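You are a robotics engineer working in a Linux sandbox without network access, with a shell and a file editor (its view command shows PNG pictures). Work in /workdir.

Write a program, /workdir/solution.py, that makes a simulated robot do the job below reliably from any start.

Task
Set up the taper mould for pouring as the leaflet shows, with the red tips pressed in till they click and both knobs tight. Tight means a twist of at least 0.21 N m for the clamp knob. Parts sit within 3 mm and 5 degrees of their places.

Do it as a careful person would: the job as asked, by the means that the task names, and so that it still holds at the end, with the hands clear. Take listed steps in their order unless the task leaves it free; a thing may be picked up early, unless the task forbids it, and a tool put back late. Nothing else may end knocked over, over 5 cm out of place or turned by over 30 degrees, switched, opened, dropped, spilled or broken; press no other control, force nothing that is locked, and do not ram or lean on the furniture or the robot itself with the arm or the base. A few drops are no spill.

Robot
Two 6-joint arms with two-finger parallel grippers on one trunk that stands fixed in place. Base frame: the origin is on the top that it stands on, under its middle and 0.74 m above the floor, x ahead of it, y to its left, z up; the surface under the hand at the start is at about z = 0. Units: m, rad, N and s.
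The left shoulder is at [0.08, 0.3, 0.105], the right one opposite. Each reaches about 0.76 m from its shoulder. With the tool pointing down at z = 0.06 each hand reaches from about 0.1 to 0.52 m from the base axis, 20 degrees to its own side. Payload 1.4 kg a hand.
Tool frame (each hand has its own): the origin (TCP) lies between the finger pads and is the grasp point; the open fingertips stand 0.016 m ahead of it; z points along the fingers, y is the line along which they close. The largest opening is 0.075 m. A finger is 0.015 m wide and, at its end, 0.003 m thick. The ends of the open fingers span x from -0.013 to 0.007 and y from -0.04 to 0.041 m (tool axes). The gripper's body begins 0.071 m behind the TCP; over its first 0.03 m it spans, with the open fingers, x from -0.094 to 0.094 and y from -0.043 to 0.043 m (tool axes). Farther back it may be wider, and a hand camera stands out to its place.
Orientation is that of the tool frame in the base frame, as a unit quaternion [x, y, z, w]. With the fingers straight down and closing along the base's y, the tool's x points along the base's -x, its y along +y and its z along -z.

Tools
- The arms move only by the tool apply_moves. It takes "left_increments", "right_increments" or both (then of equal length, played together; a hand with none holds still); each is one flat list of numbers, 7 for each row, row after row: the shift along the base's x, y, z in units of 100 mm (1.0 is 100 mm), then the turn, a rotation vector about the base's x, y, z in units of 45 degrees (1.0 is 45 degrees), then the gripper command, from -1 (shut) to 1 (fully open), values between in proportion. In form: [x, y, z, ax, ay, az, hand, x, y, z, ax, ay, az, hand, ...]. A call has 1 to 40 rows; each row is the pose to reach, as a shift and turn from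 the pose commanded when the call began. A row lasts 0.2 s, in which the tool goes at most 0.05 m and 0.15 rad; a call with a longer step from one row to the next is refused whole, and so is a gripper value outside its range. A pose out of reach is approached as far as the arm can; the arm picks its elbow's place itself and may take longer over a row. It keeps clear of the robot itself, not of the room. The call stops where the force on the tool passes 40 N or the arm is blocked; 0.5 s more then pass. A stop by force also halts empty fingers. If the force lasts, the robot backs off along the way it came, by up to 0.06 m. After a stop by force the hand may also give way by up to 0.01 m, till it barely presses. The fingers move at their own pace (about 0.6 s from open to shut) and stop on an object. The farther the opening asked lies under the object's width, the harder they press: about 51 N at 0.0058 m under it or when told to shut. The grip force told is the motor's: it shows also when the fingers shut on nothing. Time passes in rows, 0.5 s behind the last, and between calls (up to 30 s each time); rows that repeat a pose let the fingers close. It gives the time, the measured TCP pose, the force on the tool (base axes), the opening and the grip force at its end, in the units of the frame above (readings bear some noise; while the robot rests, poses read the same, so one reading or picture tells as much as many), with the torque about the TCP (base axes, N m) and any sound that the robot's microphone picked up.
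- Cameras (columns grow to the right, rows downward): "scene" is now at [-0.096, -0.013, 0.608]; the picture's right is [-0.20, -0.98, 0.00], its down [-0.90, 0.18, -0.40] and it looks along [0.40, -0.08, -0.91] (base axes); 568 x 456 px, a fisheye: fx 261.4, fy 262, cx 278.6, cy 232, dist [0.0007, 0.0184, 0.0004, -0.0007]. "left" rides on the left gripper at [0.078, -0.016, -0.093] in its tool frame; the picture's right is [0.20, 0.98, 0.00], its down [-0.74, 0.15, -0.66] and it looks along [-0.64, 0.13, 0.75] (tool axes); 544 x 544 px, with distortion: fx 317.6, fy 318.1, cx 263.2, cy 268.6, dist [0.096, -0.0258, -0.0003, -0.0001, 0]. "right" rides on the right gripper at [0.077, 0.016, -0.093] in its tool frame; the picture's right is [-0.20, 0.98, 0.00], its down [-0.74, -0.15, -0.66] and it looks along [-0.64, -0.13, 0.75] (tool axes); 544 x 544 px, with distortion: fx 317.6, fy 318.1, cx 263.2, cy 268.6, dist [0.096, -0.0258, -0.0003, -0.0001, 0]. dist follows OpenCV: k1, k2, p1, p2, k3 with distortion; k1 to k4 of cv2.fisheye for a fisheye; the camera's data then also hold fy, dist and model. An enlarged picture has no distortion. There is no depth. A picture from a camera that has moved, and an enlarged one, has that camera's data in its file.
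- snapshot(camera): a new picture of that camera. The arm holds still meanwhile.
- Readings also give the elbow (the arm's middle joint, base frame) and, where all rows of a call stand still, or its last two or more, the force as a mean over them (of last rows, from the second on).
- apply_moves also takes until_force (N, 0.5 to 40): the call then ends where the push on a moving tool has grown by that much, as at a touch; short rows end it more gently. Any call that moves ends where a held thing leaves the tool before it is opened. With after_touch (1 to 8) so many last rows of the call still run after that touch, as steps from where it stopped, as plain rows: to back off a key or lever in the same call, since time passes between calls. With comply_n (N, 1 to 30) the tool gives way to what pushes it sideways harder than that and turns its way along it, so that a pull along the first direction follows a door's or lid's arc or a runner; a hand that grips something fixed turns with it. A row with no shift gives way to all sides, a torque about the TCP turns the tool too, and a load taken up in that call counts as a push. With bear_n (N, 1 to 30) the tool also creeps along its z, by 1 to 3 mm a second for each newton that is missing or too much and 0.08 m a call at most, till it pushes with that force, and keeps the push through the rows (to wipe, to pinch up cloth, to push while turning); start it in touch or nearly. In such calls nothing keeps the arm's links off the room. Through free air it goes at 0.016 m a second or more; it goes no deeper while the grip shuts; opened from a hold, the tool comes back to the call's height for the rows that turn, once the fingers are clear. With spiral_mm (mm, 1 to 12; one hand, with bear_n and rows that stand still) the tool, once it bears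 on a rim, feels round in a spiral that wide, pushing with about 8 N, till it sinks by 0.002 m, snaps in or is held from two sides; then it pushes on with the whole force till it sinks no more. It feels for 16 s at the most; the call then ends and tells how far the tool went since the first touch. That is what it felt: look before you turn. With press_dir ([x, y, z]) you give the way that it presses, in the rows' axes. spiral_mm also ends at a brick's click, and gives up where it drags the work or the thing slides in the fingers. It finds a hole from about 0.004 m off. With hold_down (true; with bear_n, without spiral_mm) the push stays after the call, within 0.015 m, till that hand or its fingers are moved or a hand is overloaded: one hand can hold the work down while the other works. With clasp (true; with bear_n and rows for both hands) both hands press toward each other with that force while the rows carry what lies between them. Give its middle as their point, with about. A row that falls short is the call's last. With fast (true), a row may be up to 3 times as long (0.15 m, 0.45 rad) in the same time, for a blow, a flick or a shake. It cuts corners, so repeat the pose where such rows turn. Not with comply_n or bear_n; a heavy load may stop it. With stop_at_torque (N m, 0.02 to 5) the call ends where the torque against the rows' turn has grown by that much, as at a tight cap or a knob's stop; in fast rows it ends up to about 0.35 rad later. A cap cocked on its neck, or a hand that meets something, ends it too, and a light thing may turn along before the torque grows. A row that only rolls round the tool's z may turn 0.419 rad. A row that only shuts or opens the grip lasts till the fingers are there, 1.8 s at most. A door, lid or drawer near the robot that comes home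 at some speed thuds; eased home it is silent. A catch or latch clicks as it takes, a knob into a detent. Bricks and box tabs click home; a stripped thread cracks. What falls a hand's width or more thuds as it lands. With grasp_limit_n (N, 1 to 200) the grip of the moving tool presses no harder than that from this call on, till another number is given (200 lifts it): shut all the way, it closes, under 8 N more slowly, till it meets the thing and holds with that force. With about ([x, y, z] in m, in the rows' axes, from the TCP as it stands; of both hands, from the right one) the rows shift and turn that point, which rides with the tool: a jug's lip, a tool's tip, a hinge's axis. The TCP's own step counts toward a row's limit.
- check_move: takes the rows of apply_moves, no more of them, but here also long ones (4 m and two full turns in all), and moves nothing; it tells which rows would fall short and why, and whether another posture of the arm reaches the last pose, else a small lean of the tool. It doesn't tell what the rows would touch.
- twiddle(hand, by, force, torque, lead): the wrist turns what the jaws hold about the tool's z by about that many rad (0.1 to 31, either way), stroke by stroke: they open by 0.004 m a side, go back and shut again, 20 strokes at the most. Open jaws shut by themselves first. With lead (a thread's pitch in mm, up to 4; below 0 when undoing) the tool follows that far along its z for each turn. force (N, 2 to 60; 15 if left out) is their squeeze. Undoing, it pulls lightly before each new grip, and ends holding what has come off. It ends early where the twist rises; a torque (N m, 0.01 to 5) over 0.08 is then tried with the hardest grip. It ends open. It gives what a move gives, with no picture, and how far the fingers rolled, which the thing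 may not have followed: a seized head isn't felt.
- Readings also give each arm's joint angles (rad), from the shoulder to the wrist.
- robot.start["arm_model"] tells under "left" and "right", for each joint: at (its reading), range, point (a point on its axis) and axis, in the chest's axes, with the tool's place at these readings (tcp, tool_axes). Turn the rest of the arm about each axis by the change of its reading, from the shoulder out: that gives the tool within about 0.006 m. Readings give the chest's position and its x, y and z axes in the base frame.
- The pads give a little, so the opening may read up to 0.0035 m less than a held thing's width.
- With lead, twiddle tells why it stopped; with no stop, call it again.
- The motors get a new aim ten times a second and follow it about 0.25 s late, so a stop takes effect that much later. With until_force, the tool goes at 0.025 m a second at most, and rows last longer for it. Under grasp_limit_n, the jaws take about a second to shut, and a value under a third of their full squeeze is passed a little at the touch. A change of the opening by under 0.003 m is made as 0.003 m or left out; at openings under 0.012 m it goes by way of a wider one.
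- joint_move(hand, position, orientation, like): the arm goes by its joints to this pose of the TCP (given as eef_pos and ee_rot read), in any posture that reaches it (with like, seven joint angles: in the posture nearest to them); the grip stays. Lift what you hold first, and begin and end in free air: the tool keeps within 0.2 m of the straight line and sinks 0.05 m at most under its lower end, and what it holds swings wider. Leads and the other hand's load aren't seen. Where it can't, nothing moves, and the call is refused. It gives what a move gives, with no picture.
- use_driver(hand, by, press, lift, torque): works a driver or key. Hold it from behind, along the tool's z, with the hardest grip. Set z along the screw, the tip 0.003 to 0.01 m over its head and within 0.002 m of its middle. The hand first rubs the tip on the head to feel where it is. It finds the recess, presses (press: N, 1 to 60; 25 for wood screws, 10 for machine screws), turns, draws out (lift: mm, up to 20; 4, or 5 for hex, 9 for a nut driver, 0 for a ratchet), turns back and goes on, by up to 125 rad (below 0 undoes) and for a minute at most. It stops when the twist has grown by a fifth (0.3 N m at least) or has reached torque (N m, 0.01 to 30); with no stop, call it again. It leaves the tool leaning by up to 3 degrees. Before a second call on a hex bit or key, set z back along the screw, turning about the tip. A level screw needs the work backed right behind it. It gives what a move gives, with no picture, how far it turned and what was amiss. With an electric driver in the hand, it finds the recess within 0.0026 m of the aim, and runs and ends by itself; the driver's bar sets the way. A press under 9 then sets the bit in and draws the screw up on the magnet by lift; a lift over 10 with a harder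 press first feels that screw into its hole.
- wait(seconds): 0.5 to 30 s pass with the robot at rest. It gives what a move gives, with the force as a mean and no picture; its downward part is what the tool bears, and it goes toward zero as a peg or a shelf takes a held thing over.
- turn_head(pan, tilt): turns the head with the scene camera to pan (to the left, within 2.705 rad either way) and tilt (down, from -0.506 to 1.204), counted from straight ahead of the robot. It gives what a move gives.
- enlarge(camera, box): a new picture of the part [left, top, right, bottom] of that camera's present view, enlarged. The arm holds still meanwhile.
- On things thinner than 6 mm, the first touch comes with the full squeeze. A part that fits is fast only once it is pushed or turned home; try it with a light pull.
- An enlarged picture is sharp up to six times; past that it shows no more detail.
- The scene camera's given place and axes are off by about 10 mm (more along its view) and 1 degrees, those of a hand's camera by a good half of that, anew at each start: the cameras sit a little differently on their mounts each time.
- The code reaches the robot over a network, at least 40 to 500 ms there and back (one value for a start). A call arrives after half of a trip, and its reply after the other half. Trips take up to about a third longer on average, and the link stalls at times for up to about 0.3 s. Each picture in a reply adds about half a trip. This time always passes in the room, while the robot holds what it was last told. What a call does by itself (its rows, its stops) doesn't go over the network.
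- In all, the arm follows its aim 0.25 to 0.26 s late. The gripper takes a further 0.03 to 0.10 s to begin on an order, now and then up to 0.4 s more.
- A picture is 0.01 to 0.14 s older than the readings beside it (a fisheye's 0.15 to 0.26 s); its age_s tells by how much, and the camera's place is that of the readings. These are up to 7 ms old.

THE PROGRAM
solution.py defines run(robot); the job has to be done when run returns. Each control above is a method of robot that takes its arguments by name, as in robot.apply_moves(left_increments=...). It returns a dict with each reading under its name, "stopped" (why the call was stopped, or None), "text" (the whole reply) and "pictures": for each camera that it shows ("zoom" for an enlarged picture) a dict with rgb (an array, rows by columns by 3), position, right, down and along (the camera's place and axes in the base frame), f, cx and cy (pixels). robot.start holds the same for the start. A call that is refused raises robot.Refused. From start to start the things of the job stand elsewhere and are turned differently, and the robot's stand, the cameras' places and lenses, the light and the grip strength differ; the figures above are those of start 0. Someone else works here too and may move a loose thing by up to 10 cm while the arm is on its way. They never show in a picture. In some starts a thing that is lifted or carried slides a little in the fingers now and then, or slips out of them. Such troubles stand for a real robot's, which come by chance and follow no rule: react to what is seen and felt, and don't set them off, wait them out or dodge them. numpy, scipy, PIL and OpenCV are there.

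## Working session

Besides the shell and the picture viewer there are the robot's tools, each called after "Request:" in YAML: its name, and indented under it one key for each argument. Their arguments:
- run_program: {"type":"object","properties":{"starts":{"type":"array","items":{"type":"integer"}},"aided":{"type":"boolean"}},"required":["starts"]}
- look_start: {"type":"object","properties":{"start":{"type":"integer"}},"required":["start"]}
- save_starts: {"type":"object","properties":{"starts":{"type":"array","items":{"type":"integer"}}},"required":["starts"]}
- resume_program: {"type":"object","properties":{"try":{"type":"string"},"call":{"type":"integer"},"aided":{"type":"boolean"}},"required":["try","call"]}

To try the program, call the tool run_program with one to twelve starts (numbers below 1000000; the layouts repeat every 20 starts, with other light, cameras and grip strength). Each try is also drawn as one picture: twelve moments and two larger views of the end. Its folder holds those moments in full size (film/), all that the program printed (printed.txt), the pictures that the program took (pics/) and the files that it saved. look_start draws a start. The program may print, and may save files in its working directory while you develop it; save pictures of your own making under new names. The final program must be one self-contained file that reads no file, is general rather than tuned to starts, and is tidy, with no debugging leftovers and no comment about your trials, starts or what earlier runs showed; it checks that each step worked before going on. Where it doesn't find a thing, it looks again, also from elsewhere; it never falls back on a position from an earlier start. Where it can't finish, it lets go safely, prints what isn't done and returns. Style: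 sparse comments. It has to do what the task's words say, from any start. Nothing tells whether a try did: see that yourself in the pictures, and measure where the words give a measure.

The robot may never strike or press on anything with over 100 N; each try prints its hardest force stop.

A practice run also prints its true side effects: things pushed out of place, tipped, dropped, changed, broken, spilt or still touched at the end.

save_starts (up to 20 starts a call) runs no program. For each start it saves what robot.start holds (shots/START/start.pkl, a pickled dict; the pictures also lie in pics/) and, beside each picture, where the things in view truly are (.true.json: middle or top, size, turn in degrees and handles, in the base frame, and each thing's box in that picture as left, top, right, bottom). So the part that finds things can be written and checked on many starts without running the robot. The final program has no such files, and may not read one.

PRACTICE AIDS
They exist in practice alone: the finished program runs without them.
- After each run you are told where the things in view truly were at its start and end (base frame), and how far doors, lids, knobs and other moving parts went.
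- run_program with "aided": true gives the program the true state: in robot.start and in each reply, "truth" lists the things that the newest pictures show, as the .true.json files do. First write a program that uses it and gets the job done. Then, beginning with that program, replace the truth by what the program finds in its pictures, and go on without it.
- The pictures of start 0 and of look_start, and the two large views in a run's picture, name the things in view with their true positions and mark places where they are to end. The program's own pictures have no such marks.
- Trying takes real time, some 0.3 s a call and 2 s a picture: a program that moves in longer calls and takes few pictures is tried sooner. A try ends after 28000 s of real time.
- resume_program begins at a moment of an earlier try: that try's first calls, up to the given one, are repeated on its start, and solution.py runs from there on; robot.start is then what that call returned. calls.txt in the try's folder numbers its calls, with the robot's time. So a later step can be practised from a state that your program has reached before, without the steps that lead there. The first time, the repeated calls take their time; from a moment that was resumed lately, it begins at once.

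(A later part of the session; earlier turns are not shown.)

```bash
cd /workdir; cat src/5_room.py
```

```text
# ---------------------------------------------------------------- the room: what is where, and ways through it

CLEAR = 0.025
FLOOR = linalg.block_diag(spread(0.12, 0.08), 1e-4) ** 2
STILL, NUDGED, LEANING = spread(0, 0), spread(4, 2, 0.1, 0.1), spread(3, 0.1, 0.1, 2)
# share: how many of the edges in view are found; evidence: those found less those missed; accept takes the fit in.
Fit = collections.namedtuple("Fit", "share evidence shown surprise accept")


class Room:
    def __init__(self, robot):
        self.robot, self.rng, self.belief = robot, np.random.default_rng(0), Belief()
        self.arms = [Arm(robot, self.belief, hand) for hand in SIDE]
        self.scene = Camera(self.belief, "scene", robot.start["pictures"]["scene"])
        self.head = camera_pose(robot.start["pictures"]["scene"])
        self.stand, self.walls, self.barred = robot_shape(), Shape(), {arm: [] for arm in self.arms}
        self.shoulders = Shape().drum(60, 0, 160, 88, -300).drum(60, 0, 160, 88, 300).drum(0, 0, 120, 75)
        self.parts = {kind: [Body(self.belief, kind) for _ in range(kind.count)] for kind in KINDS}
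        self.base = self.parts[BASE][0]
        for holder, (kind, pitch, lean) in HOLDERS.items():
            for k, body in enumerate(self.parts[kind]):
                body.put(flat((k - 2) * pitch, 0, kind.stand), spread(0.3, 0.1, 0.1, lean), self.parts[holder][0])

    def bodies(self):
        return [body for group in self.parts.values() for body in group if body.found()]

    def family(self, body):
        return [body] + [kin for child in self.bodies() if child.parent is body for kin in self.family(child)]

    def other(self, arm):
        return self.arms[1 - self.arms.index(arm)]

    # -------- looking

    def turn_head(self, pan, tilt):
        self.robot.turn_head(pan=pan, tilt=tilt)
        head = camera_pose(self.robot.snapshot(camera="scene")["pictures"]["scene"])
        self.scene.T, self.head = head @ inv(self.head) @ self.scene.T, head
        self.scene.loosen(spread(3, 0.4))

    def look(self, camera, points, border=12):
        box = camera.box(np.reshape(points, (-1, 3)), border)
        return View(self.robot.enlarge(camera=camera.name, box=box)["pictures"]["zoom"], camera)

    def behind_arms(self, P, camera):
        eye, hidden = camera.world()[:3, 3], np.zeros(len(P), bool)
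        rays, far = unit(P - eye), length(P - eye)
        for arm in self.arms:
            centres = arm.hull() - eye
            radii = RADII + (1 * MM if camera is arm.camera else 4 * MM if arm.calibrated else 12 * MM)
            centres, radii = (a[length(centres) > radii + 0.025] for a in (centres, radii))
            along = rays @ centres.T
            hidden |= (((centres ** 2).sum(1) - along ** 2 < radii ** 2) & (along > 0) & (along < far[:, None])).any(1)
        return hidden

    def visible(self, view, body, x):
        """The edges of a body and what it carries that the view shows, were the body moved by x."""
        T, camera, family = body.world(), view.camera.world(), self.family(body)
        eye = at(inv(T @ step(x)), camera[:3, 3])
        places, edges = [inv(T) @ kin.world() for kin in family], []
        for kin, place in zip(family, places):
            own = kin.kind.shape.outline(at(inv(place), eye))
            own["point"] = at(place, own["point"])
            own["along"], own["inward"] = own["along"] @ place[:3, :3].T, own["inward"] @ place[:3, :3].T
            for other, its in zip(family, places):
                if other is not kin:
                    own = own[other.kind.shape.distance(at(inv(its), own["point"])) > 1.5 * MM]
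            edges.append(own)
        edges = np.concatenate(edges)
        for kin, place in zip(family, places):
            edges = edges[~kin.kind.shape.hides(at(inv(place), edges["point"]), at(inv(place), eye), -0.6 * MM)]
        whole, P = len(edges), at(T @ step(x), edges["point"])
        seen = view.inside(view.pixel(at(inv(camera), P))) & ~self.behind_arms(P, view.camera)
        for other in self.bodies():
            if other not in family:
                back = inv(other.world())
                seen[seen] = ~other.kind.shape.hides(at(back, P[seen]), at(back, camera[:3, 3]), 0.5 * MM)
        return edges[seen], seen.sum() / max(whole, 1)

    def match(self, view, body, moved=STILL):
        """Fits a body that may have moved by about that much to a view. None where it is hidden."""
        camera, lens = view.camera, np.eye(len(self.belief.P))[view.camera.slots[6]]
        M, H = inv(camera.world()) @ body.world(), np.vstack([body.against(camera), lens])
        loose = linalg.block_diag(body.own(moved) @ body.own(moved).T, 0)
        C = H @ self.belief.P @ H.T + FLOOR + loose
        edges, shown = self.visible(view, body, np.zeros(6))
        if len(edges) < 14 or shown < 0.12:
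            return None
        fits = [view.track(M, x, C, edges, (5, 3, 2)) for x in view.guesses(M, C, edges, self.rng)]
        x = max(fits, key=lambda fit: fit[1] - 0.004 * fit[0] @ np.linalg.solve(C, fit[0]))[0]
        edges, shown = self.visible(view, body, x)
        if len(edges) < 14 or shown < 0.12:
            return None
        x, share, A, z = view.track(M, x, C, edges, (3, 2, 2))
        R = np.eye(7) + A @ FLOOR @ A.T
        surprise = self.belief.surprise(A @ H, z, R + A @ loose @ A.T)
        trace(view, body, M, x, edges, shown, share, surprise, A, z)  # dev
        fitted, zoom, share = M @ step(x), camera.lens + x[6], share * (surprise < 45)

        def measure():
            off = np.r_[unstep(inv(fitted) @ inv(camera.world()) @ body.world()), camera.lens - zoom]
            return A @ np.vstack([body.against(camera), lens]), z - A @ (x + off)

        def accept():
            body.loosen(moved)
            self.belief.update(measure, R)

        return Fit(share, (2 * share - 1) * edges["weight"].sum(), shown, surprise, accept)

    def check(self, camera, body, *moves, view=None, stricter=0.0):
        """Looks at a body and takes that in. False where it isn't there, None where it is hidden.

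        Where it fits poorly as it is, it may have moved in one of these ways.
        """
        view = view or self.look(camera, [kin.corners() for kin in self.family(body)])
        best = self.match(view, body)
        if best is None:
            return None
        score = best.share
        for moved in moves:
            fit = self.match(view, body, moved) if best.share < 0.65 else None
            if fit and fit.share - 0.08 - 0.003 * fit.surprise > score:
                best, score = fit, fit.share - 0.08 - 0.003 * fit.surprise
        if body.kind is BLOCK and score < 0.85:  # its pins may lean, each in its own way
            return all(self.check(camera, pin, LEANING, view=view) is not False for pin in self.family(body)[1:])
        if score < body.kind.least + stricter:
            return False
        best.accept()
        return True

    def suppose(self, view, body, T):
        """The fit of a body taken to be at about T, or one of no worth where that is not borne out."""
        kind, was, P = body.kind, (body.T, body.parent, body.known), self.belief.P.copy()
        A = spread(10, 10, 0.5, 2) if toppled(T) else spread(14, 2.5 if kind.long else 14 if kind.period else 0.1, 0.1, 0.1)
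        body.put(T, A)
        fit = self.match(view, body)
        (body.T, body.parent, body.known), self.belief.P = was, P

        def accept():
            body.put(T, A)
            fit.accept()

        if not fit or fit.share < kind.least + (0.05 if toppled(T) else 0.1) or toppled(T) and fit.shown < 0.7:
            return Fit(0, 0, 0, 0, None)
        return fit._replace(evidence=fit.evidence * (0.85 if toppled(T) else 1), accept=accept)

    def calibrate(self, arm):
        """Looks at the base from several sides, or else at other long parts; that shows the errors of arm and camera."""
        arm.opening, targets, postures, worth = WIDEST, [], [], []
        self.park(self.other(arm))
        for body in self.parts[BASE] + self.parts[TROUGH] + self.parts[BRACE]:
            height = max(kin.middle()[2] for kin in self.family(body)) - 0.03 * (body is self.base)
            for x in (-0.08, 0, 0.08) if body.known and body.parent is None else ():
                for q in self.viewpoints(arm, np.r_[at(body.T, (x, 0, 0))[:2], height], (0.22, 0.28)):
                    uv = arm.camera.pixel(body.corners(), arm.fk(q) @ arm.camera.T)
                    cut = np.maximum(np.abs(uv - arm.camera.c) / arm.camera.c - 0.9, 0).sum()
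                    targets.append(body), postures.append(q), worth.append(0.8 * (body is self.base) - 0.15 * cut)
        if not targets:
            raise Trouble("the base can't be looked at")
        postures, novelty, fits = np.array(postures), np.full(len(targets), 9.0), 0
        score = worth - 0.045 * length(postures - arm.posture())
        for _ in range(10):
            q, body = postures[score.argmax()], targets[score.argmax()]
            note("  calibrating on", body.kind.name, novelty[score.argmax()], worth[score.argmax()])  # dev
            self.travel(arm, q)
            if self.check(self.scene, body, spread(1, 0.5, 0.1, 0.1)) is False:
                raise Trouble(f"the {body.kind.name} has moved")
            fits += bool(self.check(arm.camera, body))
            novelty = np.minimum(novelty, length(postures - q))
            score = novelty + worth - 9 * (novelty < 0.3)
            if fits == 6:
                break
        if fits < 4:
            raise Trouble("the base is not seen")
        arm.calibrated = True
        note("calibrated", arm.hand, arm.errors[0] / DEG, arm.camera.T[:3, 3] / MM)  # dev
        state(self, [self.base])  # dev

    # -------- moving

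    def clearance(self, arm, postures, gap, gripped=None):
        """For each posture and each ball of arm and load, how far it keeps from everything beyond its margin."""
        P, size = arm.balls(postures, gap), RADII + MARGINS + (0 if arm.calibrated else 12 * MM)
        links = np.arange(len(RADII) - len(LINKS), len(RADII))
        if arm.held and not gripped:
            T = arm.fk(postures) @ arm.held.T
            P = np.concatenate([P, arm.held.kind.skin @ T[:, :3, :3].transpose(0, 2, 1) + T[:, None, :3, 3]], 1)
            size = np.r_[size, np.zeros(len(arm.held.kind.skin))]
        d = P[..., 2].copy()
        solids = [(pose(), self.stand, links[:3]), (pose(), self.walls, [])]
        solids += [(b.world(), b.kind.shape, FINGERS if b is gripped else []) for b in self.bodies() if b is not arm.held]
        for T, shape, exempt in solids:
            if shape.solids:
                low, high = shape.bounds()
                near = length(P - at(T, (low + high) / 2)) < length(high - low) / 2 + size + CLEAR
                near[:, exempt] = False
                d[near] = np.minimum(d[near], shape.distance(at(inv(T), P[near])))
        other = self.other(arm).hull()
        for k in [] if gripped else [*range(0, 9, 2), *range(len(HAND), len(RADII))]:
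            if length(P[:, 0] - other[k]).min() < 0.35:
                d = np.minimum(d, length(P - other[k]) - RADII[k])
        hand = np.delete(np.arange(len(size)), links)
        for k in links[:8]:
            d[:, hand] = np.minimum(d[:, hand], length(P[:, hand] - P[:, k, None]) - RADII[k])
        return d - size

    def risk(self, arm, postures):
        """How likely the robot is to bar each posture; it keeps its hands well away from its shoulders and trunk."""
        P = arm.ideal.balls(postures - arm.errors[0], 0.045)[:, :-len(LINKS)]
        depth = RADII[:-len(LINKS)] - self.shoulders.distance(P.reshape(-1, 3)).reshape(P.shape[:2])
        barred = ((postures < arm.low) | (postures > arm.high)).any(1)
        for q in self.barred[arm]:
            barred |= length(postures - q) < 0.12
        return np.where(barred, math.inf, ramp(depth.max(1), -0.025, 0.045) ** 1.5)

    def allows(self, arm, postures):
        """Asks the robot about the risky ones, a little nearer to its body, and remembers a no."""
        for q in postures[self.risk(arm, postures) > 0]:
            self.park(self.other(arm))
            T = arm.ideal.fk(q - arm.errors[0])
            nearest = min((centre for centre, _, _ in self.shoulders.solids), key=lambda centre: length(centre - T[:3, 3]))
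            rows = arm.rows([shifted(T, 4 * MM * unit(nearest - T[:3, 3]))], 0.047)
            if "no clear posture" in self.robot.check_move(**rows)["text"]:
                note("barred", arm.hand, q, self.risk(arm, q[None]))  # dev
                self.barred[arm].append(q)
                return False
        return True

    def rate(self, arm, routes):
        """For each route of postures: its cost, closely spaced postures, and the rows needed up to each."""
        paths = []
        for route in routes:
            route = np.array(route)
            sweep = length(np.diff(arm.balls(route, 0.0), axis=0)).max(1)
            marks = np.r_[0, np.cumsum(sweep + 0.05 * length(np.diff(route, axis=0)) + 1e-6)]
            s = np.linspace(0, 1, 8 + int(marks[-1] / 0.022))
            s = marks[-1] * (s - 0.1 * np.sin(2 * math.pi * s))
            paths.append(np.stack([np.interp(s, marks, angles) for angles in route.T], 1))
        room = self.clearance(arm, np.concatenate(paths), max(arm.gap, arm.opening)).min(1)
        rated = []
        for path, c in zip(paths, np.split(room, np.cumsum([len(p) for p in paths]))):
            T = arm.fk(path)
            shift = length(np.diff(T[:, :3, 3], axis=0))
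            turn = length(np.diff(T[:, :3, :3], axis=0).reshape(-1, 9)) / math.sqrt(2)
            sweep, tight = np.maximum(shift, 0.15 * turn), np.minimum(c[1:], c[:-1])
            rows = np.max([shift / 0.043, turn / 0.128, sweep / (0.008 + 1.4 * np.maximum(tight, 0))], 0)
            hit = max(min(c[0], c[-1], 2 * MM) - c.min(), 0)
            cost = rows.sum() + 300 * sweep @ (1 - ramp(tight, 0, CLEAR)) ** 2 + 2e4 * hit
            rated.append((cost, hit, path, np.r_[0, np.cumsum(rows)]))
        return rated

    def travel(self, arm, goal):
        """Moves to a posture round whatever is in the way, the slower the closer it comes."""
        start = arm.posture()
        ups = [[arm.raised(q, h) if h else q for h in (0, 0.035, 0.08, 0.16)] for q in (start, goal)]
        routes = [[start, a, (a + b) / 2, b, goal] for a in ups[0] for b in ups[1]]
        best = None
        for attempt in range(10):
            for route, rating in zip(routes, self.rate(arm, routes)):
                if best is None or rating[0] < best[0][0]:
                    best = rating, route
            (cost, hit, path, rows), route = best
            if hit == 0 and (cost < rows[-1] + 14 or attempt > 2):
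                break
            noise = self.rng.normal(size=(20, 3, 6)) * self.rng.choice([0.05, 0.15, 0.4], (20, 1, 1))
            noise[:, 1, 1] -= np.abs(noise[:, 1, 0])
            routes = [[start, *np.clip(route[1:4] + n * [[0.4], [1], [0.4]], arm.low + 0.05, arm.high - 0.05), goal]
                      for n in noise]
        note("travel", arm.hand, "tries", attempt, "cost %.0f rows %.0f hit %.1f" % (cost, rows[-1], hit / MM))  # dev
        if hit > 2 * MM:
            raise Trouble("there is no free way")
        ticks = np.linspace(0, rows[-1], int(rows[-1]) + 2)
        ticks = np.r_[ticks[1:-1], ticks[-1] - 0.3 * ticks[1], ticks[-1]]
        if not arm.follow(np.stack([np.interp(ticks, rows, angles) for angles in path.T], 1)):
            raise Trouble("the arm was stopped")
        if np.greater(apart(arm.world(), arm.fk(goal)), (0.025, 6 * DEG)).any():
            arm.settle()
            raise Trouble("the arm was held up")

    def park(self, arm, swing=0.0):
        goal = np.r_[swing, PARK[1:]]
        if np.abs(arm.posture() - goal).max() > 0.1:
            self.travel(arm, goal)

    def free_spots(self, body, tilt=0.0):
        """Poses on the bare table with room round them, the nearest to the robot's middle first."""
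        kind, spots = body.kind, []
        solids = [(b.world(), b.kind.shape) for b in self.bodies() if b is not body] + [(pose(), self.stand), (pose(), self.walls)]
        yaws = np.arange(12 if tilt else 6 if kind.long else 1) * math.pi / 6
        for x, y, yaw in itertools.product(np.arange(0.12, 0.46, 0.04), np.arange(-0.32, 0.33, 0.04), yaws):
            spot = kind.resting(x, y, yaw, tilt)
            P = at(spot, kind.skin)
            if P[:, 0].min() > 0.04 and all(shape.distance(at(inv(T), P)).min() > 0.022 for T, shape in solids):
                spots.append(spot)
        return sorted(spots, key=lambda T: length(T[:2, 3] - [0.25, 0]))

    def viewpoints(self, arm, target, distances):
        """Postures in free air from which the hand's camera looks at a point."""
        postures = []
        for heading, lean, far in itertools.product(np.arange(24) * math.pi / 12, (-0.55, -0.3, 0, 0.25, 0.5), distances):
            camera = aim((0, 0, 0), heading, lean) @ arm.camera.T
            q = arm.ik(backed(pose(target, camera[:3, :3]), far) @ inv(arm.camera.T), 0.12)
            postures += [] if q is None else [q]
        postures = np.reshape(postures, (-1, 6))
        if not len(postures):
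            return postures
        return postures[(self.clearance(arm, postures, WIDEST).min(1) > 0.015) & (self.risk(arm, postures) == 0)]
```

```bash
cd /workdir; cat src/6_find.py; cat src/2_parts.py
```

```text
# ---------------------------------------------------------------- finding things on the table

CELL = 0.003
GRID = np.stack(np.meshgrid(np.arange(-0.15, 0.84, CELL), np.arange(-0.9, 1.05, CELL), indexing="ij"), -1)
CELLS = np.pad(GRID.reshape(-1, 2), ((0, 0), (0, 1)))


def colours(view):
    """How much each pixel looks like each of the colours in the job."""
    r, g, b = np.log(view.soft + 8).transpose(2, 0, 1)
    wood = ramp(r - b, 0.4, 0.55) * ramp(r - g, 0.1, 0.18) * ramp(r - g, 0.62, 0.52) * ramp(g - b, 1.1, 0.95)
    light = g - (np.percentile(g[wood > 0.5], 60) if wood.mean() > 0.03 else np.median(g))
    grey = ramp(r - b, 0.6, 0.4)
    return {"wood": wood * ramp(light, -0.9, -0.6),
            "red": ramp(r - g, 0.75, 1.1),
            "teal": ramp(g - r, 0.0, 0.15) * ramp(b - r, -0.1, 0.05) * ramp(light, 0.3, 0.0),
            "gold": np.maximum(ramp(g - b, 0.9, 1.25) * ramp(r - g, 0.65, 0.5), ramp(g - b, 0.35, 0.5) * ramp(r - g, 0.12, 0.06)),
            "brown": ramp(r - g, 0.25, 0.42) * ramp(r - g, 1.0, 0.8) * ramp(light, -0.35, -0.7),
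            "grey": grey,
            "black": grey * ramp(light, -0.25, -0.55),
            "pale": grey * ramp(light, -0.6, -0.2),
            "white": grey * ramp(light, 0.1, 0.4)}


# The patch by which a kind is spotted: colour, height over its foot, half length and half width (mm).
PATCHES = {BASE: ("teal", 10, 170, 40), TIP: ("red", 14, 14, 14), BRACE: ("brown", 7, 165, 22),
           TUBE: ("black", 100, 8, 8), TROUGH: ("pale", 14, 165, 26), KNOB: ("black", 19, 15, 15),
           BRIDGE: ("gold", 10, 114, 8), PIN: ("white", 146, 7, 7)}
FALLEN = {TUBE: ("grey", 12, 50, 12), PIN: ("white", 7, 8, 8)}


class Survey:
    """Views of the table, laid out as maps from above."""

    def __init__(self, room, views):
        self.room, self.views = room, []
        for view in views:
            T, coarse = view.camera.world(), np.mgrid[0:view.size[1]:6, 0:view.size[0]:6][::-1].transpose(1, 2, 0)
            rays = np.c_[(coarse.reshape(-1, 2) - view.c) / view.f, np.ones(coarse.size // 2)]
            hidden = room.behind_arms(at(T, unit(rays)), view.camera).reshape(coarse.shape[:2])
            maps = {name: cv2.blur(np.uint8(255 * image), (3, 3)) for name, image in colours(view).items()}
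            self.views.append((view, maps, cv2.resize(np.uint8(~hidden), tuple(int(n) for n in view.size))))
            del view.rgb, view.soft, view.slopes

    def map(self, colour, height):
        total, weight = np.zeros((2, *GRID.shape[:2]), np.float32)
        for view, maps, free in self.views:
            uv = view.pixel(at(inv(view.camera.world()), CELLS + height * UP).reshape(*GRID.shape[:2], 3))
            seen = view.inside(uv) * view.sample(uv, free)
            total, weight = total + seen * view.sample(uv, maps[colour]), weight + seen
        return total / np.maximum(255 * weight, 1)

    def spots(self, patch, foot, offsets=(0.0,), count=4):
        """The likeliest places (x, y, yaw) of a part with its foot at that height, or of a row of them."""
        colour, height, long, wide = patch
        image = self.map(colour, foot + height * MM)
        n = int((long + 30 + np.abs(offsets).max() / MM) * MM / CELL)
        x, y = np.mgrid[-n:n + 1, -n:n + 1] * CELL / MM
        best, yaws, found = np.zeros_like(image), np.zeros(image.shape), []
        period = 2 * math.pi if abs(sum(offsets)) > MM else math.pi
        for yaw in np.arange(0, period, 3 * DEG) if long > wide or np.any(offsets) else [0.0]:
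            u, v = x * math.cos(yaw) + y * math.sin(yaw), y * math.cos(yaw) - x * math.sin(yaw)
            d = np.min([np.maximum(abs(u - o / MM) - long, abs(v) - wide) if long > wide else np.hypot(u - o / MM, v) - wide
                        for o in offsets], 0)
            inner, band = ramp(d, 2, -1), (d > 7) & (d < 19)
            score = cv2.filter2D(image, -1, inner / inner.sum() - band / band.sum())
            yaws[score > best] = yaw
            best = np.maximum(best, score)
        best[self.room.walls.distance(CELLS).reshape(best.shape) < 0.012] = 0
        for _ in range(count):
            cell = np.unravel_index(best.argmax(), best.shape)
            if best[cell] > 0.2:
                found.append((*GRID[cell], yaws[cell]))
                note("spot", patch, GRID[cell].round(3), round(yaws[cell] / DEG), round(best[cell], 2)) if OPT.get("spots") else 0  # dev
            P = at(inv(flat(*GRID[cell], 0, yaws[cell])), CELLS)[:, :2]
            best[(length(P / [0.03 + 0.7 * long * MM, 0.036]) < 1).reshape(best.shape)] = 0
        return found

    def add_walls(self):
        """The walls that bound the table, and the top beside it with what lies there."""
        wood = cv2.morphologyEx((self.map("wood", 0) > 0.5).astype(np.uint8), cv2.MORPH_OPEN, np.ones((9, 9))) > 0
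        wood &= GRID[..., 0] > 0.05
        if not wood.any():
            raise Trouble("the table is not seen")
        (_, right), (back, left) = np.percentile(GRID[wood], (0.1, 99.9), axis=0) / MM
        self.room.walls = Shape().box(back, 1500, -1500, 1500, 0, 1500).box(-500, 1500, max(left, 395), 1500, 0, 1500)
        self.room.walls.box(170, back, -1500, right - 20, 0, 70).box(-500, back, -1500, right, -10, 0)
        note("walls", back, left, right)  # dev

    def add_leaflet(self):
        """Whatever large and pale stands on the table, leaning back."""
        room, eye = self.room, self.room.scene.world()[:3, 3]
        pale = (self.map("pale", 0).ravel() > 0.5) & (room.walls.distance(CELLS) > 0.02) & (CELLS[:, 0] > 0.25)
        for body in room.bodies():
            back = inv(body.world())
            pale[pale] = ~body.kind.shape.hides(at(back, CELLS[pale]), at(back, eye), 5 * MM)
        pale = cv2.erode(pale.reshape(GRID.shape[:2]).astype(np.uint8), np.ones((3, 3)))
        count, labels, stats, _ = cv2.connectedComponentsWithStats(pale)
        for k in range(1, count):
            if stats[k, cv2.CC_STAT_AREA] > 0.015 / CELL ** 2:
                P = GRID[labels == k] / MM
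                front = np.percentile(P[:, 0], 2)
                foot = P[P[:, 0] < front + 30, 1]
                for z in range(0, 280, 40):
                    room.walls.box(front - 8 + 0.45 * z, front + 220, foot.min() - 10, foot.max() + 10, z, z + 40)
                note("leaflet", front, foot.min(), foot.max())  # dev


class Finder:
    def __init__(self, room):
        self.room, self.first, self.vain = room, None, 0

    def map_fixtures(self):
        """Lays out walls, leaflet and the brace's rest by what is now known of the head's camera."""
        self.first.add_walls()
        self.first.add_leaflet()
        brace, rest = self.room.parts[BRACE][0], self.room.parts[REST][0]
        if brace.known:
            rest.put(shifted(brace.T, -BRACE.stand * UP), spread(0, 0))

    def scan(self):
        square = np.array([(-1, -1, 0), (-1, 1, 0), (1, -1, 0), (1, 1, 0)]) * 0.21
        centres = itertools.product((0.1, 0.43), (-0.52, -0.16, 0.2, 0.6), (0,))
        return Survey(self.room, (self.room.look(self.room.scene, square + c, 0) for c in centres))

    def taken(self, body, T):
        """Whether it would lie inside something else."""
        middle, family = at(T, body.kind.corners.mean(0, keepdims=True)), self.room.family(body)
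        others = [other for other in self.room.bodies() if other not in family and other.kind is not REST]
        margin = max(0.25 * body.kind.width, 4 * MM)
        return self.room.stand.distance(middle)[0] < 0.012 or any(
            other.kind.shape.distance(at(inv(other.world()), middle))[0] < margin for other in others)

    def load(self, body):
        return [other for group in self.room.parts.values() for other in group if other.parent is body and other.known]

    def rests(self, body, x, y, yaw):
        """The ways in which a part that has strayed may have come to rest at a spot, on the table or on the base."""
        kind, base = body.kind, self.room.base
        ground = (BASE.stand + 0.012) * (BASE.shape.distance(at(inv(base.T), [(x, y, 0.009)]))[0] < 0)
        yaws = yaw + np.arange(1 if kind in (TUBE, BRACE) else 18) * 20 * DEG
        return [kind.resting(x, y, a, tilt, ground) for tilt in kind.rests if body.strayed
                for a in (yaws if math.sin(tilt) > 0.5 else [yaw])]

    def places(self, survey, body):
        """Where a missing body may be, by the colour of its uppermost parts: for each spot, its likely poses."""
        kind, load = body.kind, self.load(body)
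        top = max((b for b in load if b.kind.long), key=lambda b: b.T[2, 3], default=None)
        if kind in HOLDERS:
            spots = survey.spots(PATCHES[load[0].kind], load[0].kind.stand, [b.T[0, 3] for b in load], 3)
        elif top:
            spots = survey.spots(PATCHES[top.kind], kind.stand + top.T[2, 3])
        else:
            spots = survey.spots(PATCHES[kind], kind.stand, count=9 + kind.count)
        if kind is BASE:
            spots = [(x, y, yaw_of(body.T) + wrap(yaw - yaw_of(body.T), math.pi)) for x, y, yaw in spots]
        fallen = survey.spots(FALLEN[kind], 0, count=12) if kind in FALLEN else []
        return ([self.rests(body, *spot) for spot in fallen]
                + [[flat(x, y, kind.stand, yaw)] + self.rests(body, x, y, yaw) * (kind is not PIN) for x, y, yaw in spots])

    def try_places(self, body, places, camera):
        """Looks closely at the spots, and keeps the body in the pose that fits best."""
        room, was, fits = self.room, (body.T, body.parent), []
        for poses in places:
            poses = [T for T in poses if not self.taken(body, T)]
            if poses and (body.kind in HOLDERS or all(fit.share < 0.72 for fit in fits)):
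                body.put(poses[0], STILL)
                view = room.look(camera, [kin.corners() for kin in room.family(body)] + [at(T, body.kind.corners) for T in poses])
                fits += [room.suppose(view, body, T) for T in poses]
        for fit in sorted((fit for fit in fits if fit.share), key=lambda fit: -fit.evidence):
            fit.accept()
            if not self.taken(body, body.T) and (body.kind is not BLOCK or room.check(camera, body)):
                note("FOUND", body.kind.name, "%.2f" % fit.share, body.middle() / MM, tilt_of(body.T) / DEG, yaw_of(body.T) / DEG, *true_of(body))  # dev
                return True
        body.known, (body.T, body.parent) = False, was
        return False

    def reconsider(self, view, body):
        """Takes a look-alike pose that fits a close view better: a hole further on, or another way up. Tells whether it did."""
        if body.kind.long:
            poses = [body.T @ flat(x * MM, 0) for x in ROW if x]
        else:
            poses = self.rests(body, *at(body.T, body.kind.core)[:2], yaw_of(body.T))
        if body.parent or not poses:
            return False
        best = max((self.room.suppose(view, body, T) for T in poses), key=lambda fit: fit.evidence)
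        present = self.room.suppose(view, body, body.T)
        note("  alias", body.kind.name, "%.2f %.1f, %.2f %.1f" % (*present[:2], *best[:2]))  # dev
        if best.share < 0.68 or best.evidence < 1.2 * present.evidence + 2:
            return False
        was = body.T
        best.accept()
        return length(was[:3, 3] - body.T[:3, 3]) > 0.015

    def missing(self, kinds):
        return [body for kind in kinds for body in self.room.parts[kind]
                if not body.known and (kind not in HOLDERS or self.load(body))]

    def find(self, survey, camera):
        for kind in (BASE, BLOCK, RACK, TROUGH, BRACE, BRIDGE, TIP, KNOB, TUBE, PIN):
            for body in self.missing([kind]):
                if body.T[:2, 3].any() or body.parent:
                    loose = body.parent is None
                    body.known = True
                    body.known = body.found() and not (loose and self.taken(body, body.T)) and bool(
                        self.room.check(camera, body, NUDGED, stricter=0.2 * (loose and not kind.long)))
            missing = sorted(self.missing([kind]), key=lambda body: not body.strayed)
            places = self.places(survey, missing[0]) if missing else []
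            for body in missing:
                if not self.try_places(body, places, camera):
                    break

    def peer(self, target):
        """Searches round a point with the nearer hand's camera."""
        room = self.room
        arm = room.arms[int(target[1] < 0)]
        room.park(room.other(arm))
        if room.base.known and not arm.calibrated:
            room.calibrate(arm)
        postures = room.viewpoints(arm, target, (0.25, 0.32))
        if len(postures) and not arm.held:
            steep = (arm.fk(postures) @ arm.camera.T)[:, 2, 2]
            room.travel(arm, postures[(steep + 0.1 * length(postures - arm.posture())).argmin()])
            picture = room.robot.enlarge(camera=arm.hand, box=[0, 0, *map(int, arm.camera.size)])["pictures"]["zoom"]
            self.find(Survey(room, [View(picture, arm.camera)]), arm.camera)

    def search(self, kinds):
        """Looks for whatever is missing till those kinds are found: from above, then with the hands' cameras."""
        room = self.room
        for swing in (0.0, 0.7, -0.7):
            if not self.missing(kinds):
                return
            for arm in room.arms:
                room.park(arm, swing)
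            survey = self.scan()
            if not self.first:
                survey.add_walls()
            self.find(survey, room.scene)
            if not self.first:
                self.first = survey
                self.map_fixtures()
        for x, y in ((0.1, 0.47), (0.1, -0.47), (0.42, 0.1), (0.2, 0.1), (0.2, -0.1), (0.42, -0.1), (0.35, 0.4), (0.35, -0.4)):
            if self.missing(kinds):
                self.peer(np.array([x, y, 0]))
        self.vain += bool(self.missing(kinds))
        for holder in self.missing(HOLDERS):
            for body in self.load(holder):
                body.T, body.parent = pose(), None
                body.lose()

    def review(self):
        """Forgets what is no longer where it was."""
        room = self.room
        for body in room.bodies():
            if body.parent is None and room.check(room.scene, body, NUDGED) is False:
                body.lose()


# ---------------------------------------------------------------- the parts

# What marks the inner side of an edge, as weights on the relative change of red, green and blue.
CUES = np.array([(0, 0, 0), (0.58, 0.58, 0.58), (-0.58, -0.58, -0.58), (1, -0.8, -0.2), (-1, 0.2, 0.8),
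                 (0.4, 0.6, -1)], np.float32)
ANY, LIGHT, DARK, RED, BLUE, GOLD = range(6)
FAR, NEAR = 1, -1
EDGE = np.dtype([("point", float, 3), ("along", float, 3), ("inward", float, 3), ("cue", int), ("weight", float),
                 ("side", int)])


def edge_points(points, along, inward, cue, weight, side=0):
    edges = np.zeros(len(points), EDGE)
    for name, value in zip(EDGE.names, (points * MM, along, inward, cue, weight, side)):
        edges[name] = value
    return edges


class Shape:
    """Edges and solids in a part's own frame, given in millimetres; z is up from its foot."""

    def __init__(self):
        self.edges, self.rods, self.solids = np.zeros(0, EDGE), [], []

    def add(self, *columns):
        self.edges = np.concatenate([self.edges, edge_points(*columns)])
        return self

    def line(self, a, b, inward, cue, weight=1.0, side=0):
        a, b = np.array(a, float), np.array(b, float)
        n = round(1.8 * math.sqrt(length(b - a)))
        return self.add(a + (b - a) * ((np.arange(n) + 0.5) / n)[:, None], unit(b - a), inward, cue, weight, side)

    def frame(self, x, y, z, cue, weight=1.0, side=0):
        for s in (-1, 1):
            self.line((-x, s * y, z), (x, s * y, z), (0, -s, 0), cue, weight, side)
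            self.line((s * x, -y, z), (s * x, y, z), (-s, 0, 0), cue, weight, side)
        return self

    def ring(self, x, z, r, cue, weight=1.0, side=0, lobes=0.0):
        n = 56 if lobes else 8 + round(1.6 * r)
        a = (np.arange(n) + 0.5) * 2 * math.pi / n
        out = np.stack([np.cos(a), np.sin(a), 0 * a], 1)
        P = (r - lobes * np.cos(8 * a))[:, None] * out + [x, 0, z]
        return self.add(P, unit(np.roll(P, -1, 0) - np.roll(P, 1, 0)), -out, cue, weight, side)

    def rod(self, x, z0, z1, r, cue, weight=1.0):
        """The two sides of an upright cylinder."""
        self.rods.append((x, np.linspace(z0, z1, 4 + round((z1 - z0) / 6))[1:-1], r, cue, weight))
        return self

    def box(self, x0, x1, y0, y1, z0, z1):
        low, high = np.array([x0, y0, z0]) * MM, np.array([x1, y1, z1]) * MM
        self.solids.append(((low + high) / 2, (high - low) / 2, False))
        return self

    def drum(self, x, z0, z1, r, y=0.0):
        self.solids.append((np.array([x, y, (z0 + z1) / 2]) * MM, np.array([r, r, (z1 - z0) / 2]) * MM, True))
        return self

    def outline(self, eye):
        """The edges that face the eye."""
        rays = eye - self.edges["point"]
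        facing = (rays * self.edges["inward"]).sum(1) * rays[:, 2]
        found = [self.edges[self.edges["side"] * facing >= 0]]
        for (x, zs, r, cue, weight), s in itertools.product(self.rods, (-1, 1)):
            d = eye[:2] / MM - [x, 0]
            a = math.atan2(d[1], d[0]) + s * math.acos(r / max(length(d), r))
            out = np.array([math.cos(a), math.sin(a), 0])
            found.append(edge_points(r * out + [x, 0, 0] + zs[:, None] * UP, UP, -out, cue, weight))
        return np.concatenate(found)

    def hides(self, P, eye, grow):
        """Which points have a solid, grown by that much, between them and the eye."""
        D = np.where(np.abs(eye - P) < 1e-9, 1e-9, eye - P)
        hidden = np.zeros(len(P), bool)
        for centre, half, drum in self.solids:
            a, b = (centre - half - grow - P) / D, (centre + half + grow - P) / D
            enter, leave = np.maximum(np.minimum(a, b).max(1), 0), np.minimum(np.maximum(a, b).min(1), 1)
            if drum:
                o, d = (P - centre)[:, :2], D[:, :2]
                nearest = np.clip(-(o * d).sum(1) / (d * d).sum(1), enter, leave)
                leave = np.where(length(o + nearest[:, None] * d) < half[0] + grow, leave, -1)
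            hidden |= enter < leave
        return hidden

    def distance(self, P):
        nearest = np.ones(len(P))
        for centre, half, drum in self.solids:
            d = np.abs(P - centre) - half
            if drum:
                d = np.stack([length((P - centre)[:, :2]) - half[0], d[:, 2]], 1)
            nearest = np.minimum(nearest, length(np.maximum(d, 0)) + np.minimum(d.max(1), 0))
        return nearest

    def bounds(self):
        return (np.min([centre - half for centre, half, _ in self.solids], 0),
                np.max([centre + half for centre, half, _ in self.solids], 0))

    def skin(self):
        """A few points on the solids' surfaces."""
        points = []
        for centre, half, drum in self.solids:
            steps = [np.linspace(-h, h, 2 + int(h / 0.012)) * (0.8 if drum and k < 2 else 1) for k, h in enumerate(half)]
            points += [centre + p for p in itertools.product(*steps)]
        return np.array(points)


ROW, POSTS = (-80, -40, 0, 40, 80), (-148, 148)


def base_shape():
    s = Shape().box(-170, 170, -40, 40, 0, 12).frame(170, 40, 11.6, BLUE, 1, FAR).frame(170, 40, 0.4, BLUE, 0.6, NEAR)
    for x in POSTS:
        s.drum(x, 12, 66, 7).drum(x, 66, 132.5, 4).ring(x, 66, 7, LIGHT).rod(x, 14, 66, 7, ANY, 0.3)
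        s.rod(x, 70, 122, 4, ANY, 0.3).rod(x, 123, 132, 4, LIGHT).ring(x, 132.5, 3, LIGHT, 1, FAR)
    for x in ROW:
        s.ring(x, 12, 16, DARK)
    return s


def tip_shape():
    s = Shape().drum(0, 0, 24, 15.1).rod(0, 1, 23, 15.1, RED).ring(0, 24, 13.1, ANY, 0.7, NEAR)
    return s.ring(0, 23.4, 15.1, RED, 1, FAR).ring(0, 0.4, 15, RED, 0.7, NEAR)


def brace_shape():
    s = Shape().box(-165, 165, -21.7, 21.7, 0, 9).frame(165, 21.7, 8.8, ANY, 1, FAR)
    s.frame(165, 21.7, 8.8, LIGHT, 0.4, NEAR).frame(165, 21.7, 0.2, ANY, 0.4, NEAR)
    for x in POSTS:
        s.ring(x, 9, 4.6, DARK)
    for x in ROW:
        s.ring(x, 9, 12.5, DARK, 0.7)
    return s


def tube_shape():
    s = Shape().drum(0, 0, 99.2, 12).ring(0, 99.15, 12, LIGHT, 1, FAR).ring(0, 100, 9.55, DARK)
    return s.rod(0, 2, 96, 12, ANY, 0.3).ring(0, 0.8, 11.9, ANY, 0.3, NEAR)


def trough_shape():
    s = Shape().box(-165, 165, -26, 26, 6, 10).box(-96, 96, -16, 16, 0, 6)
    for k in (-1, 1):
        s.box(-108, 108, k * 24.5 - 1.5, k * 24.5 + 1.5, 10, 28).box(k * 106.5 - 1.5, k * 106.5 + 1.5, -26, 26, 10, 27)
        s.line((k * 165, -26, 10), (k * 165, 26, 10), (-k, 0, 0), LIGHT).ring(k * 148, 10, 4.3, DARK)
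        s.line((-108, k * 26, 27.8), (108, k * 26, 27.8), (0, -k, 0), LIGHT)
        s.line((-105, k * 23, 28), (105, k * 23, 28), (0, k, 0), LIGHT, 0.3)
        for y in (-26, 26):
            s.line((k * 110, y, 9.8), (k * 165, y, 9.8), (0, -y / 26, 0), LIGHT)
            s.line((k * 108, y, 11), (k * 108, y, 27), (-k, 0, 0), ANY, 0.4)
    for x in ROW:
        s.ring(x, 10, 9, DARK)
    return s


def knob_shape():
    s = Shape().drum(0, 12, 23, 15.3).drum(0, 23, 24.5, 13.5).drum(0, 0, 12, 9.9)
    s.rod(0, 12, 23, 16.06, DARK, 0.4).rod(0, 0, 12, 9.94, DARK).ring(0, 0, 9.94, DARK, 0.7, NEAR)
    s.ring(0, 25, 14.3, DARK, 1, FAR, 0.69).ring(0, 25, 14.3, ANY, 0.5, NEAR, 0.69)
    return s.ring(0, 12, 15.8, DARK, 0.6, NEAR, 0.61)


def bridge_shape():
    s = Shape().box(-114, 114, -8, 8, 0, 12).frame(114, 8, 12, GOLD, 1, FAR).frame(114, 8, 12, LIGHT, 1, NEAR)
    for x in ROW:
        s.ring(x, 12, 4.05, ANY, 0.7)
    return s


def pin_shape():
    s = Shape().drum(0, 134.6, 154, 7).drum(0, 0, 134.6, 1.4).rod(0, 135, 153, 7, ANY).rod(0, 0, 130, 1.4, ANY, 0.6)
    return s.ring(0, 153.7, 6.8, ANY, 1, FAR).ring(0, 134.8, 6.9, ANY, 1, NEAR)


def robot_shape():
    s = Shape().drum(0, 0, 90, 55).drum(-15, 90, 330, 42).drum(-60, 330, 700, 75)
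    for y in (-300, 300):
        s.box(22, 98, y - 102, y + 102, 0, 6).drum(60, 0, 140, 46, y)
    return s


class Kind:
    """A sort of part. Lengths come in mm.

    period: the turn after which it looks the same; stand: the height of its foot where it waits;
    holds: (x, z) of the places to grip it, and their drawback; draw: the lift that frees it; seats: (x, z)
    of its foot on its guide; ledge: the height over its seat at which it enters; play: how far it can shift there;
    squeeze and press: the grip and the push that it takes (N); rests: its tilts after a fall (degrees);
    least: the share of its edges that a picture has to show.
    """

    def __init__(self, name, shape, count=1, period=math.pi, stand=0, width=0, weight=0.0, holds=(), draw=12,
                 guide=None, seats=(), ledge=0, play=0.3, squeeze=45, press=12, rests=(), least=0.45):
        self.name, self.shape, self.count, self.period, self.weight = name, shape, count, period, weight
        self.stand, self.width, self.draw, self.ledge = stand * MM, width * MM, draw * MM, ledge * MM
        self.holds, self.seats = ([np.array([x, 0, z]) * MM for x, z, *_ in places] for places in (holds, seats))
        self.drawbacks = [hold[2] for hold in holds]
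        self.guide, self.long, self.play, self.squeeze, self.press = guide, period == math.pi, play, squeeze, press
        self.corners, self.skin = np.array(list(itertools.product(*zip(*shape.bounds())))), shape.skin()
        self.core, self.rests, self.least = shape.solids[0][0], [tilt * DEG for tilt in rests], least

    def resting(self, x, y, yaw, tilt=0.0, ground=0.0):
        """Its pose on the ground at that tilt, with its core over a point."""
        R = spin(2, yaw) @ spin(1, tilt)
        lowest = min(R[2] @ centre - np.abs(R[2]) @ half for centre, half, _ in self.shape.solids)
        return pose(np.r_[[x, y] - R[:2] @ self.core, ground - lowest], R)


BASE = Kind("base", base_shape(), stand=2.8)
RACK = Kind("tube rack", Shape().box(-122, 122, -24, 24, 0, 10))
BLOCK = Kind("pin block", Shape().box(-116, 116, -26, 26, 0, 52), least=0.1)
SHADOW = Kind("finished mould", Shape().box(-165, 165, -26, 26, 0, 120))
REST = Kind("brace rest", Shape().box(-121, -109, -32, 32, 0, 12).box(109, 121, -32, 32, 0, 12).box(-109, 109, -6, 6, 0, 4))
TIP = Kind("tip", tip_shape(), 5, 0, width=31, weight=0.15, holds=[(0, 23.5, 0)],
           guide=BASE, seats=[(x, 5.2) for x in ROW], ledge=6.8, play=0.1, squeeze=14, press=30, rests=(0, 90, 180))
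BRACE = Kind("brace", brace_shape(), stand=12, width=44, weight=0.7,
             holds=[(x, z, abs(x) / 180 + 0.4 * (z > 8)) for z in (8, 14) for x in range(-90, 91, 30)],
             guide=BASE, seats=[(0, 67)], ledge=64.5, rests=(0,))
TUBE = Kind("tube", tube_shape(), 5, 0, stand=10, width=24, weight=0.5, holds=[(0, 86, 0), (0, 76, 0.6)], draw=45,
            guide=BRACE, seats=[(x, -47.8) for x in ROW], ledge=56.8, squeeze=60, press=22, rests=(0, 90))
TROUGH = Kind("trough", trough_shape(), width=52, weight=2.5, holds=[(x, 23, abs(x) / 50) for x in range(-60, 61, 20)],
              guide=BASE, seats=[(0, 113.2)], ledge=13.3)
KNOB = Kind("knob", knob_shape(), 2, math.pi / 4, width=31, weight=0.2, holds=[(0, 19, 0)],
            guide=BASE, seats=[(x, 130.6) for x in POSTS], ledge=1.9, squeeze=30, press=5, rests=(0, 66, 90, 180))
BRIDGE = Kind("bridge", bridge_shape(), width=16, weight=0.4,
              holds=[(x, z, (x / 45) ** 2 + 4 * (z > 13)) for z in (12.5, 14.5) for x in range(-88, 89, 22)],
              guide=TROUGH, seats=[(0, 19.3)], ledge=8.7, play=0.6, press=8)
PIN = Kind("pin", pin_shape(), 5, 0, stand=8, width=14, weight=0.1, holds=[(0, 147, 0)], draw=52,
           guide=BRIDGE, seats=[(x, -122.6) for x in ROW], ledge=134.6, press=6, rests=(88,), least=0.55)
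ORDER = (TIP, BRACE, TUBE, TROUGH, KNOB, BRIDGE, PIN)
KINDS = (BASE, RACK, BLOCK, REST, SHADOW) + ORDER
# What waits in a holder, at what pitch, and how far it may lean there (degrees).
HOLDERS = {RACK: (TUBE, 0.048, 0.5), BLOCK: (PIN, 0.045, 1.5)}
```

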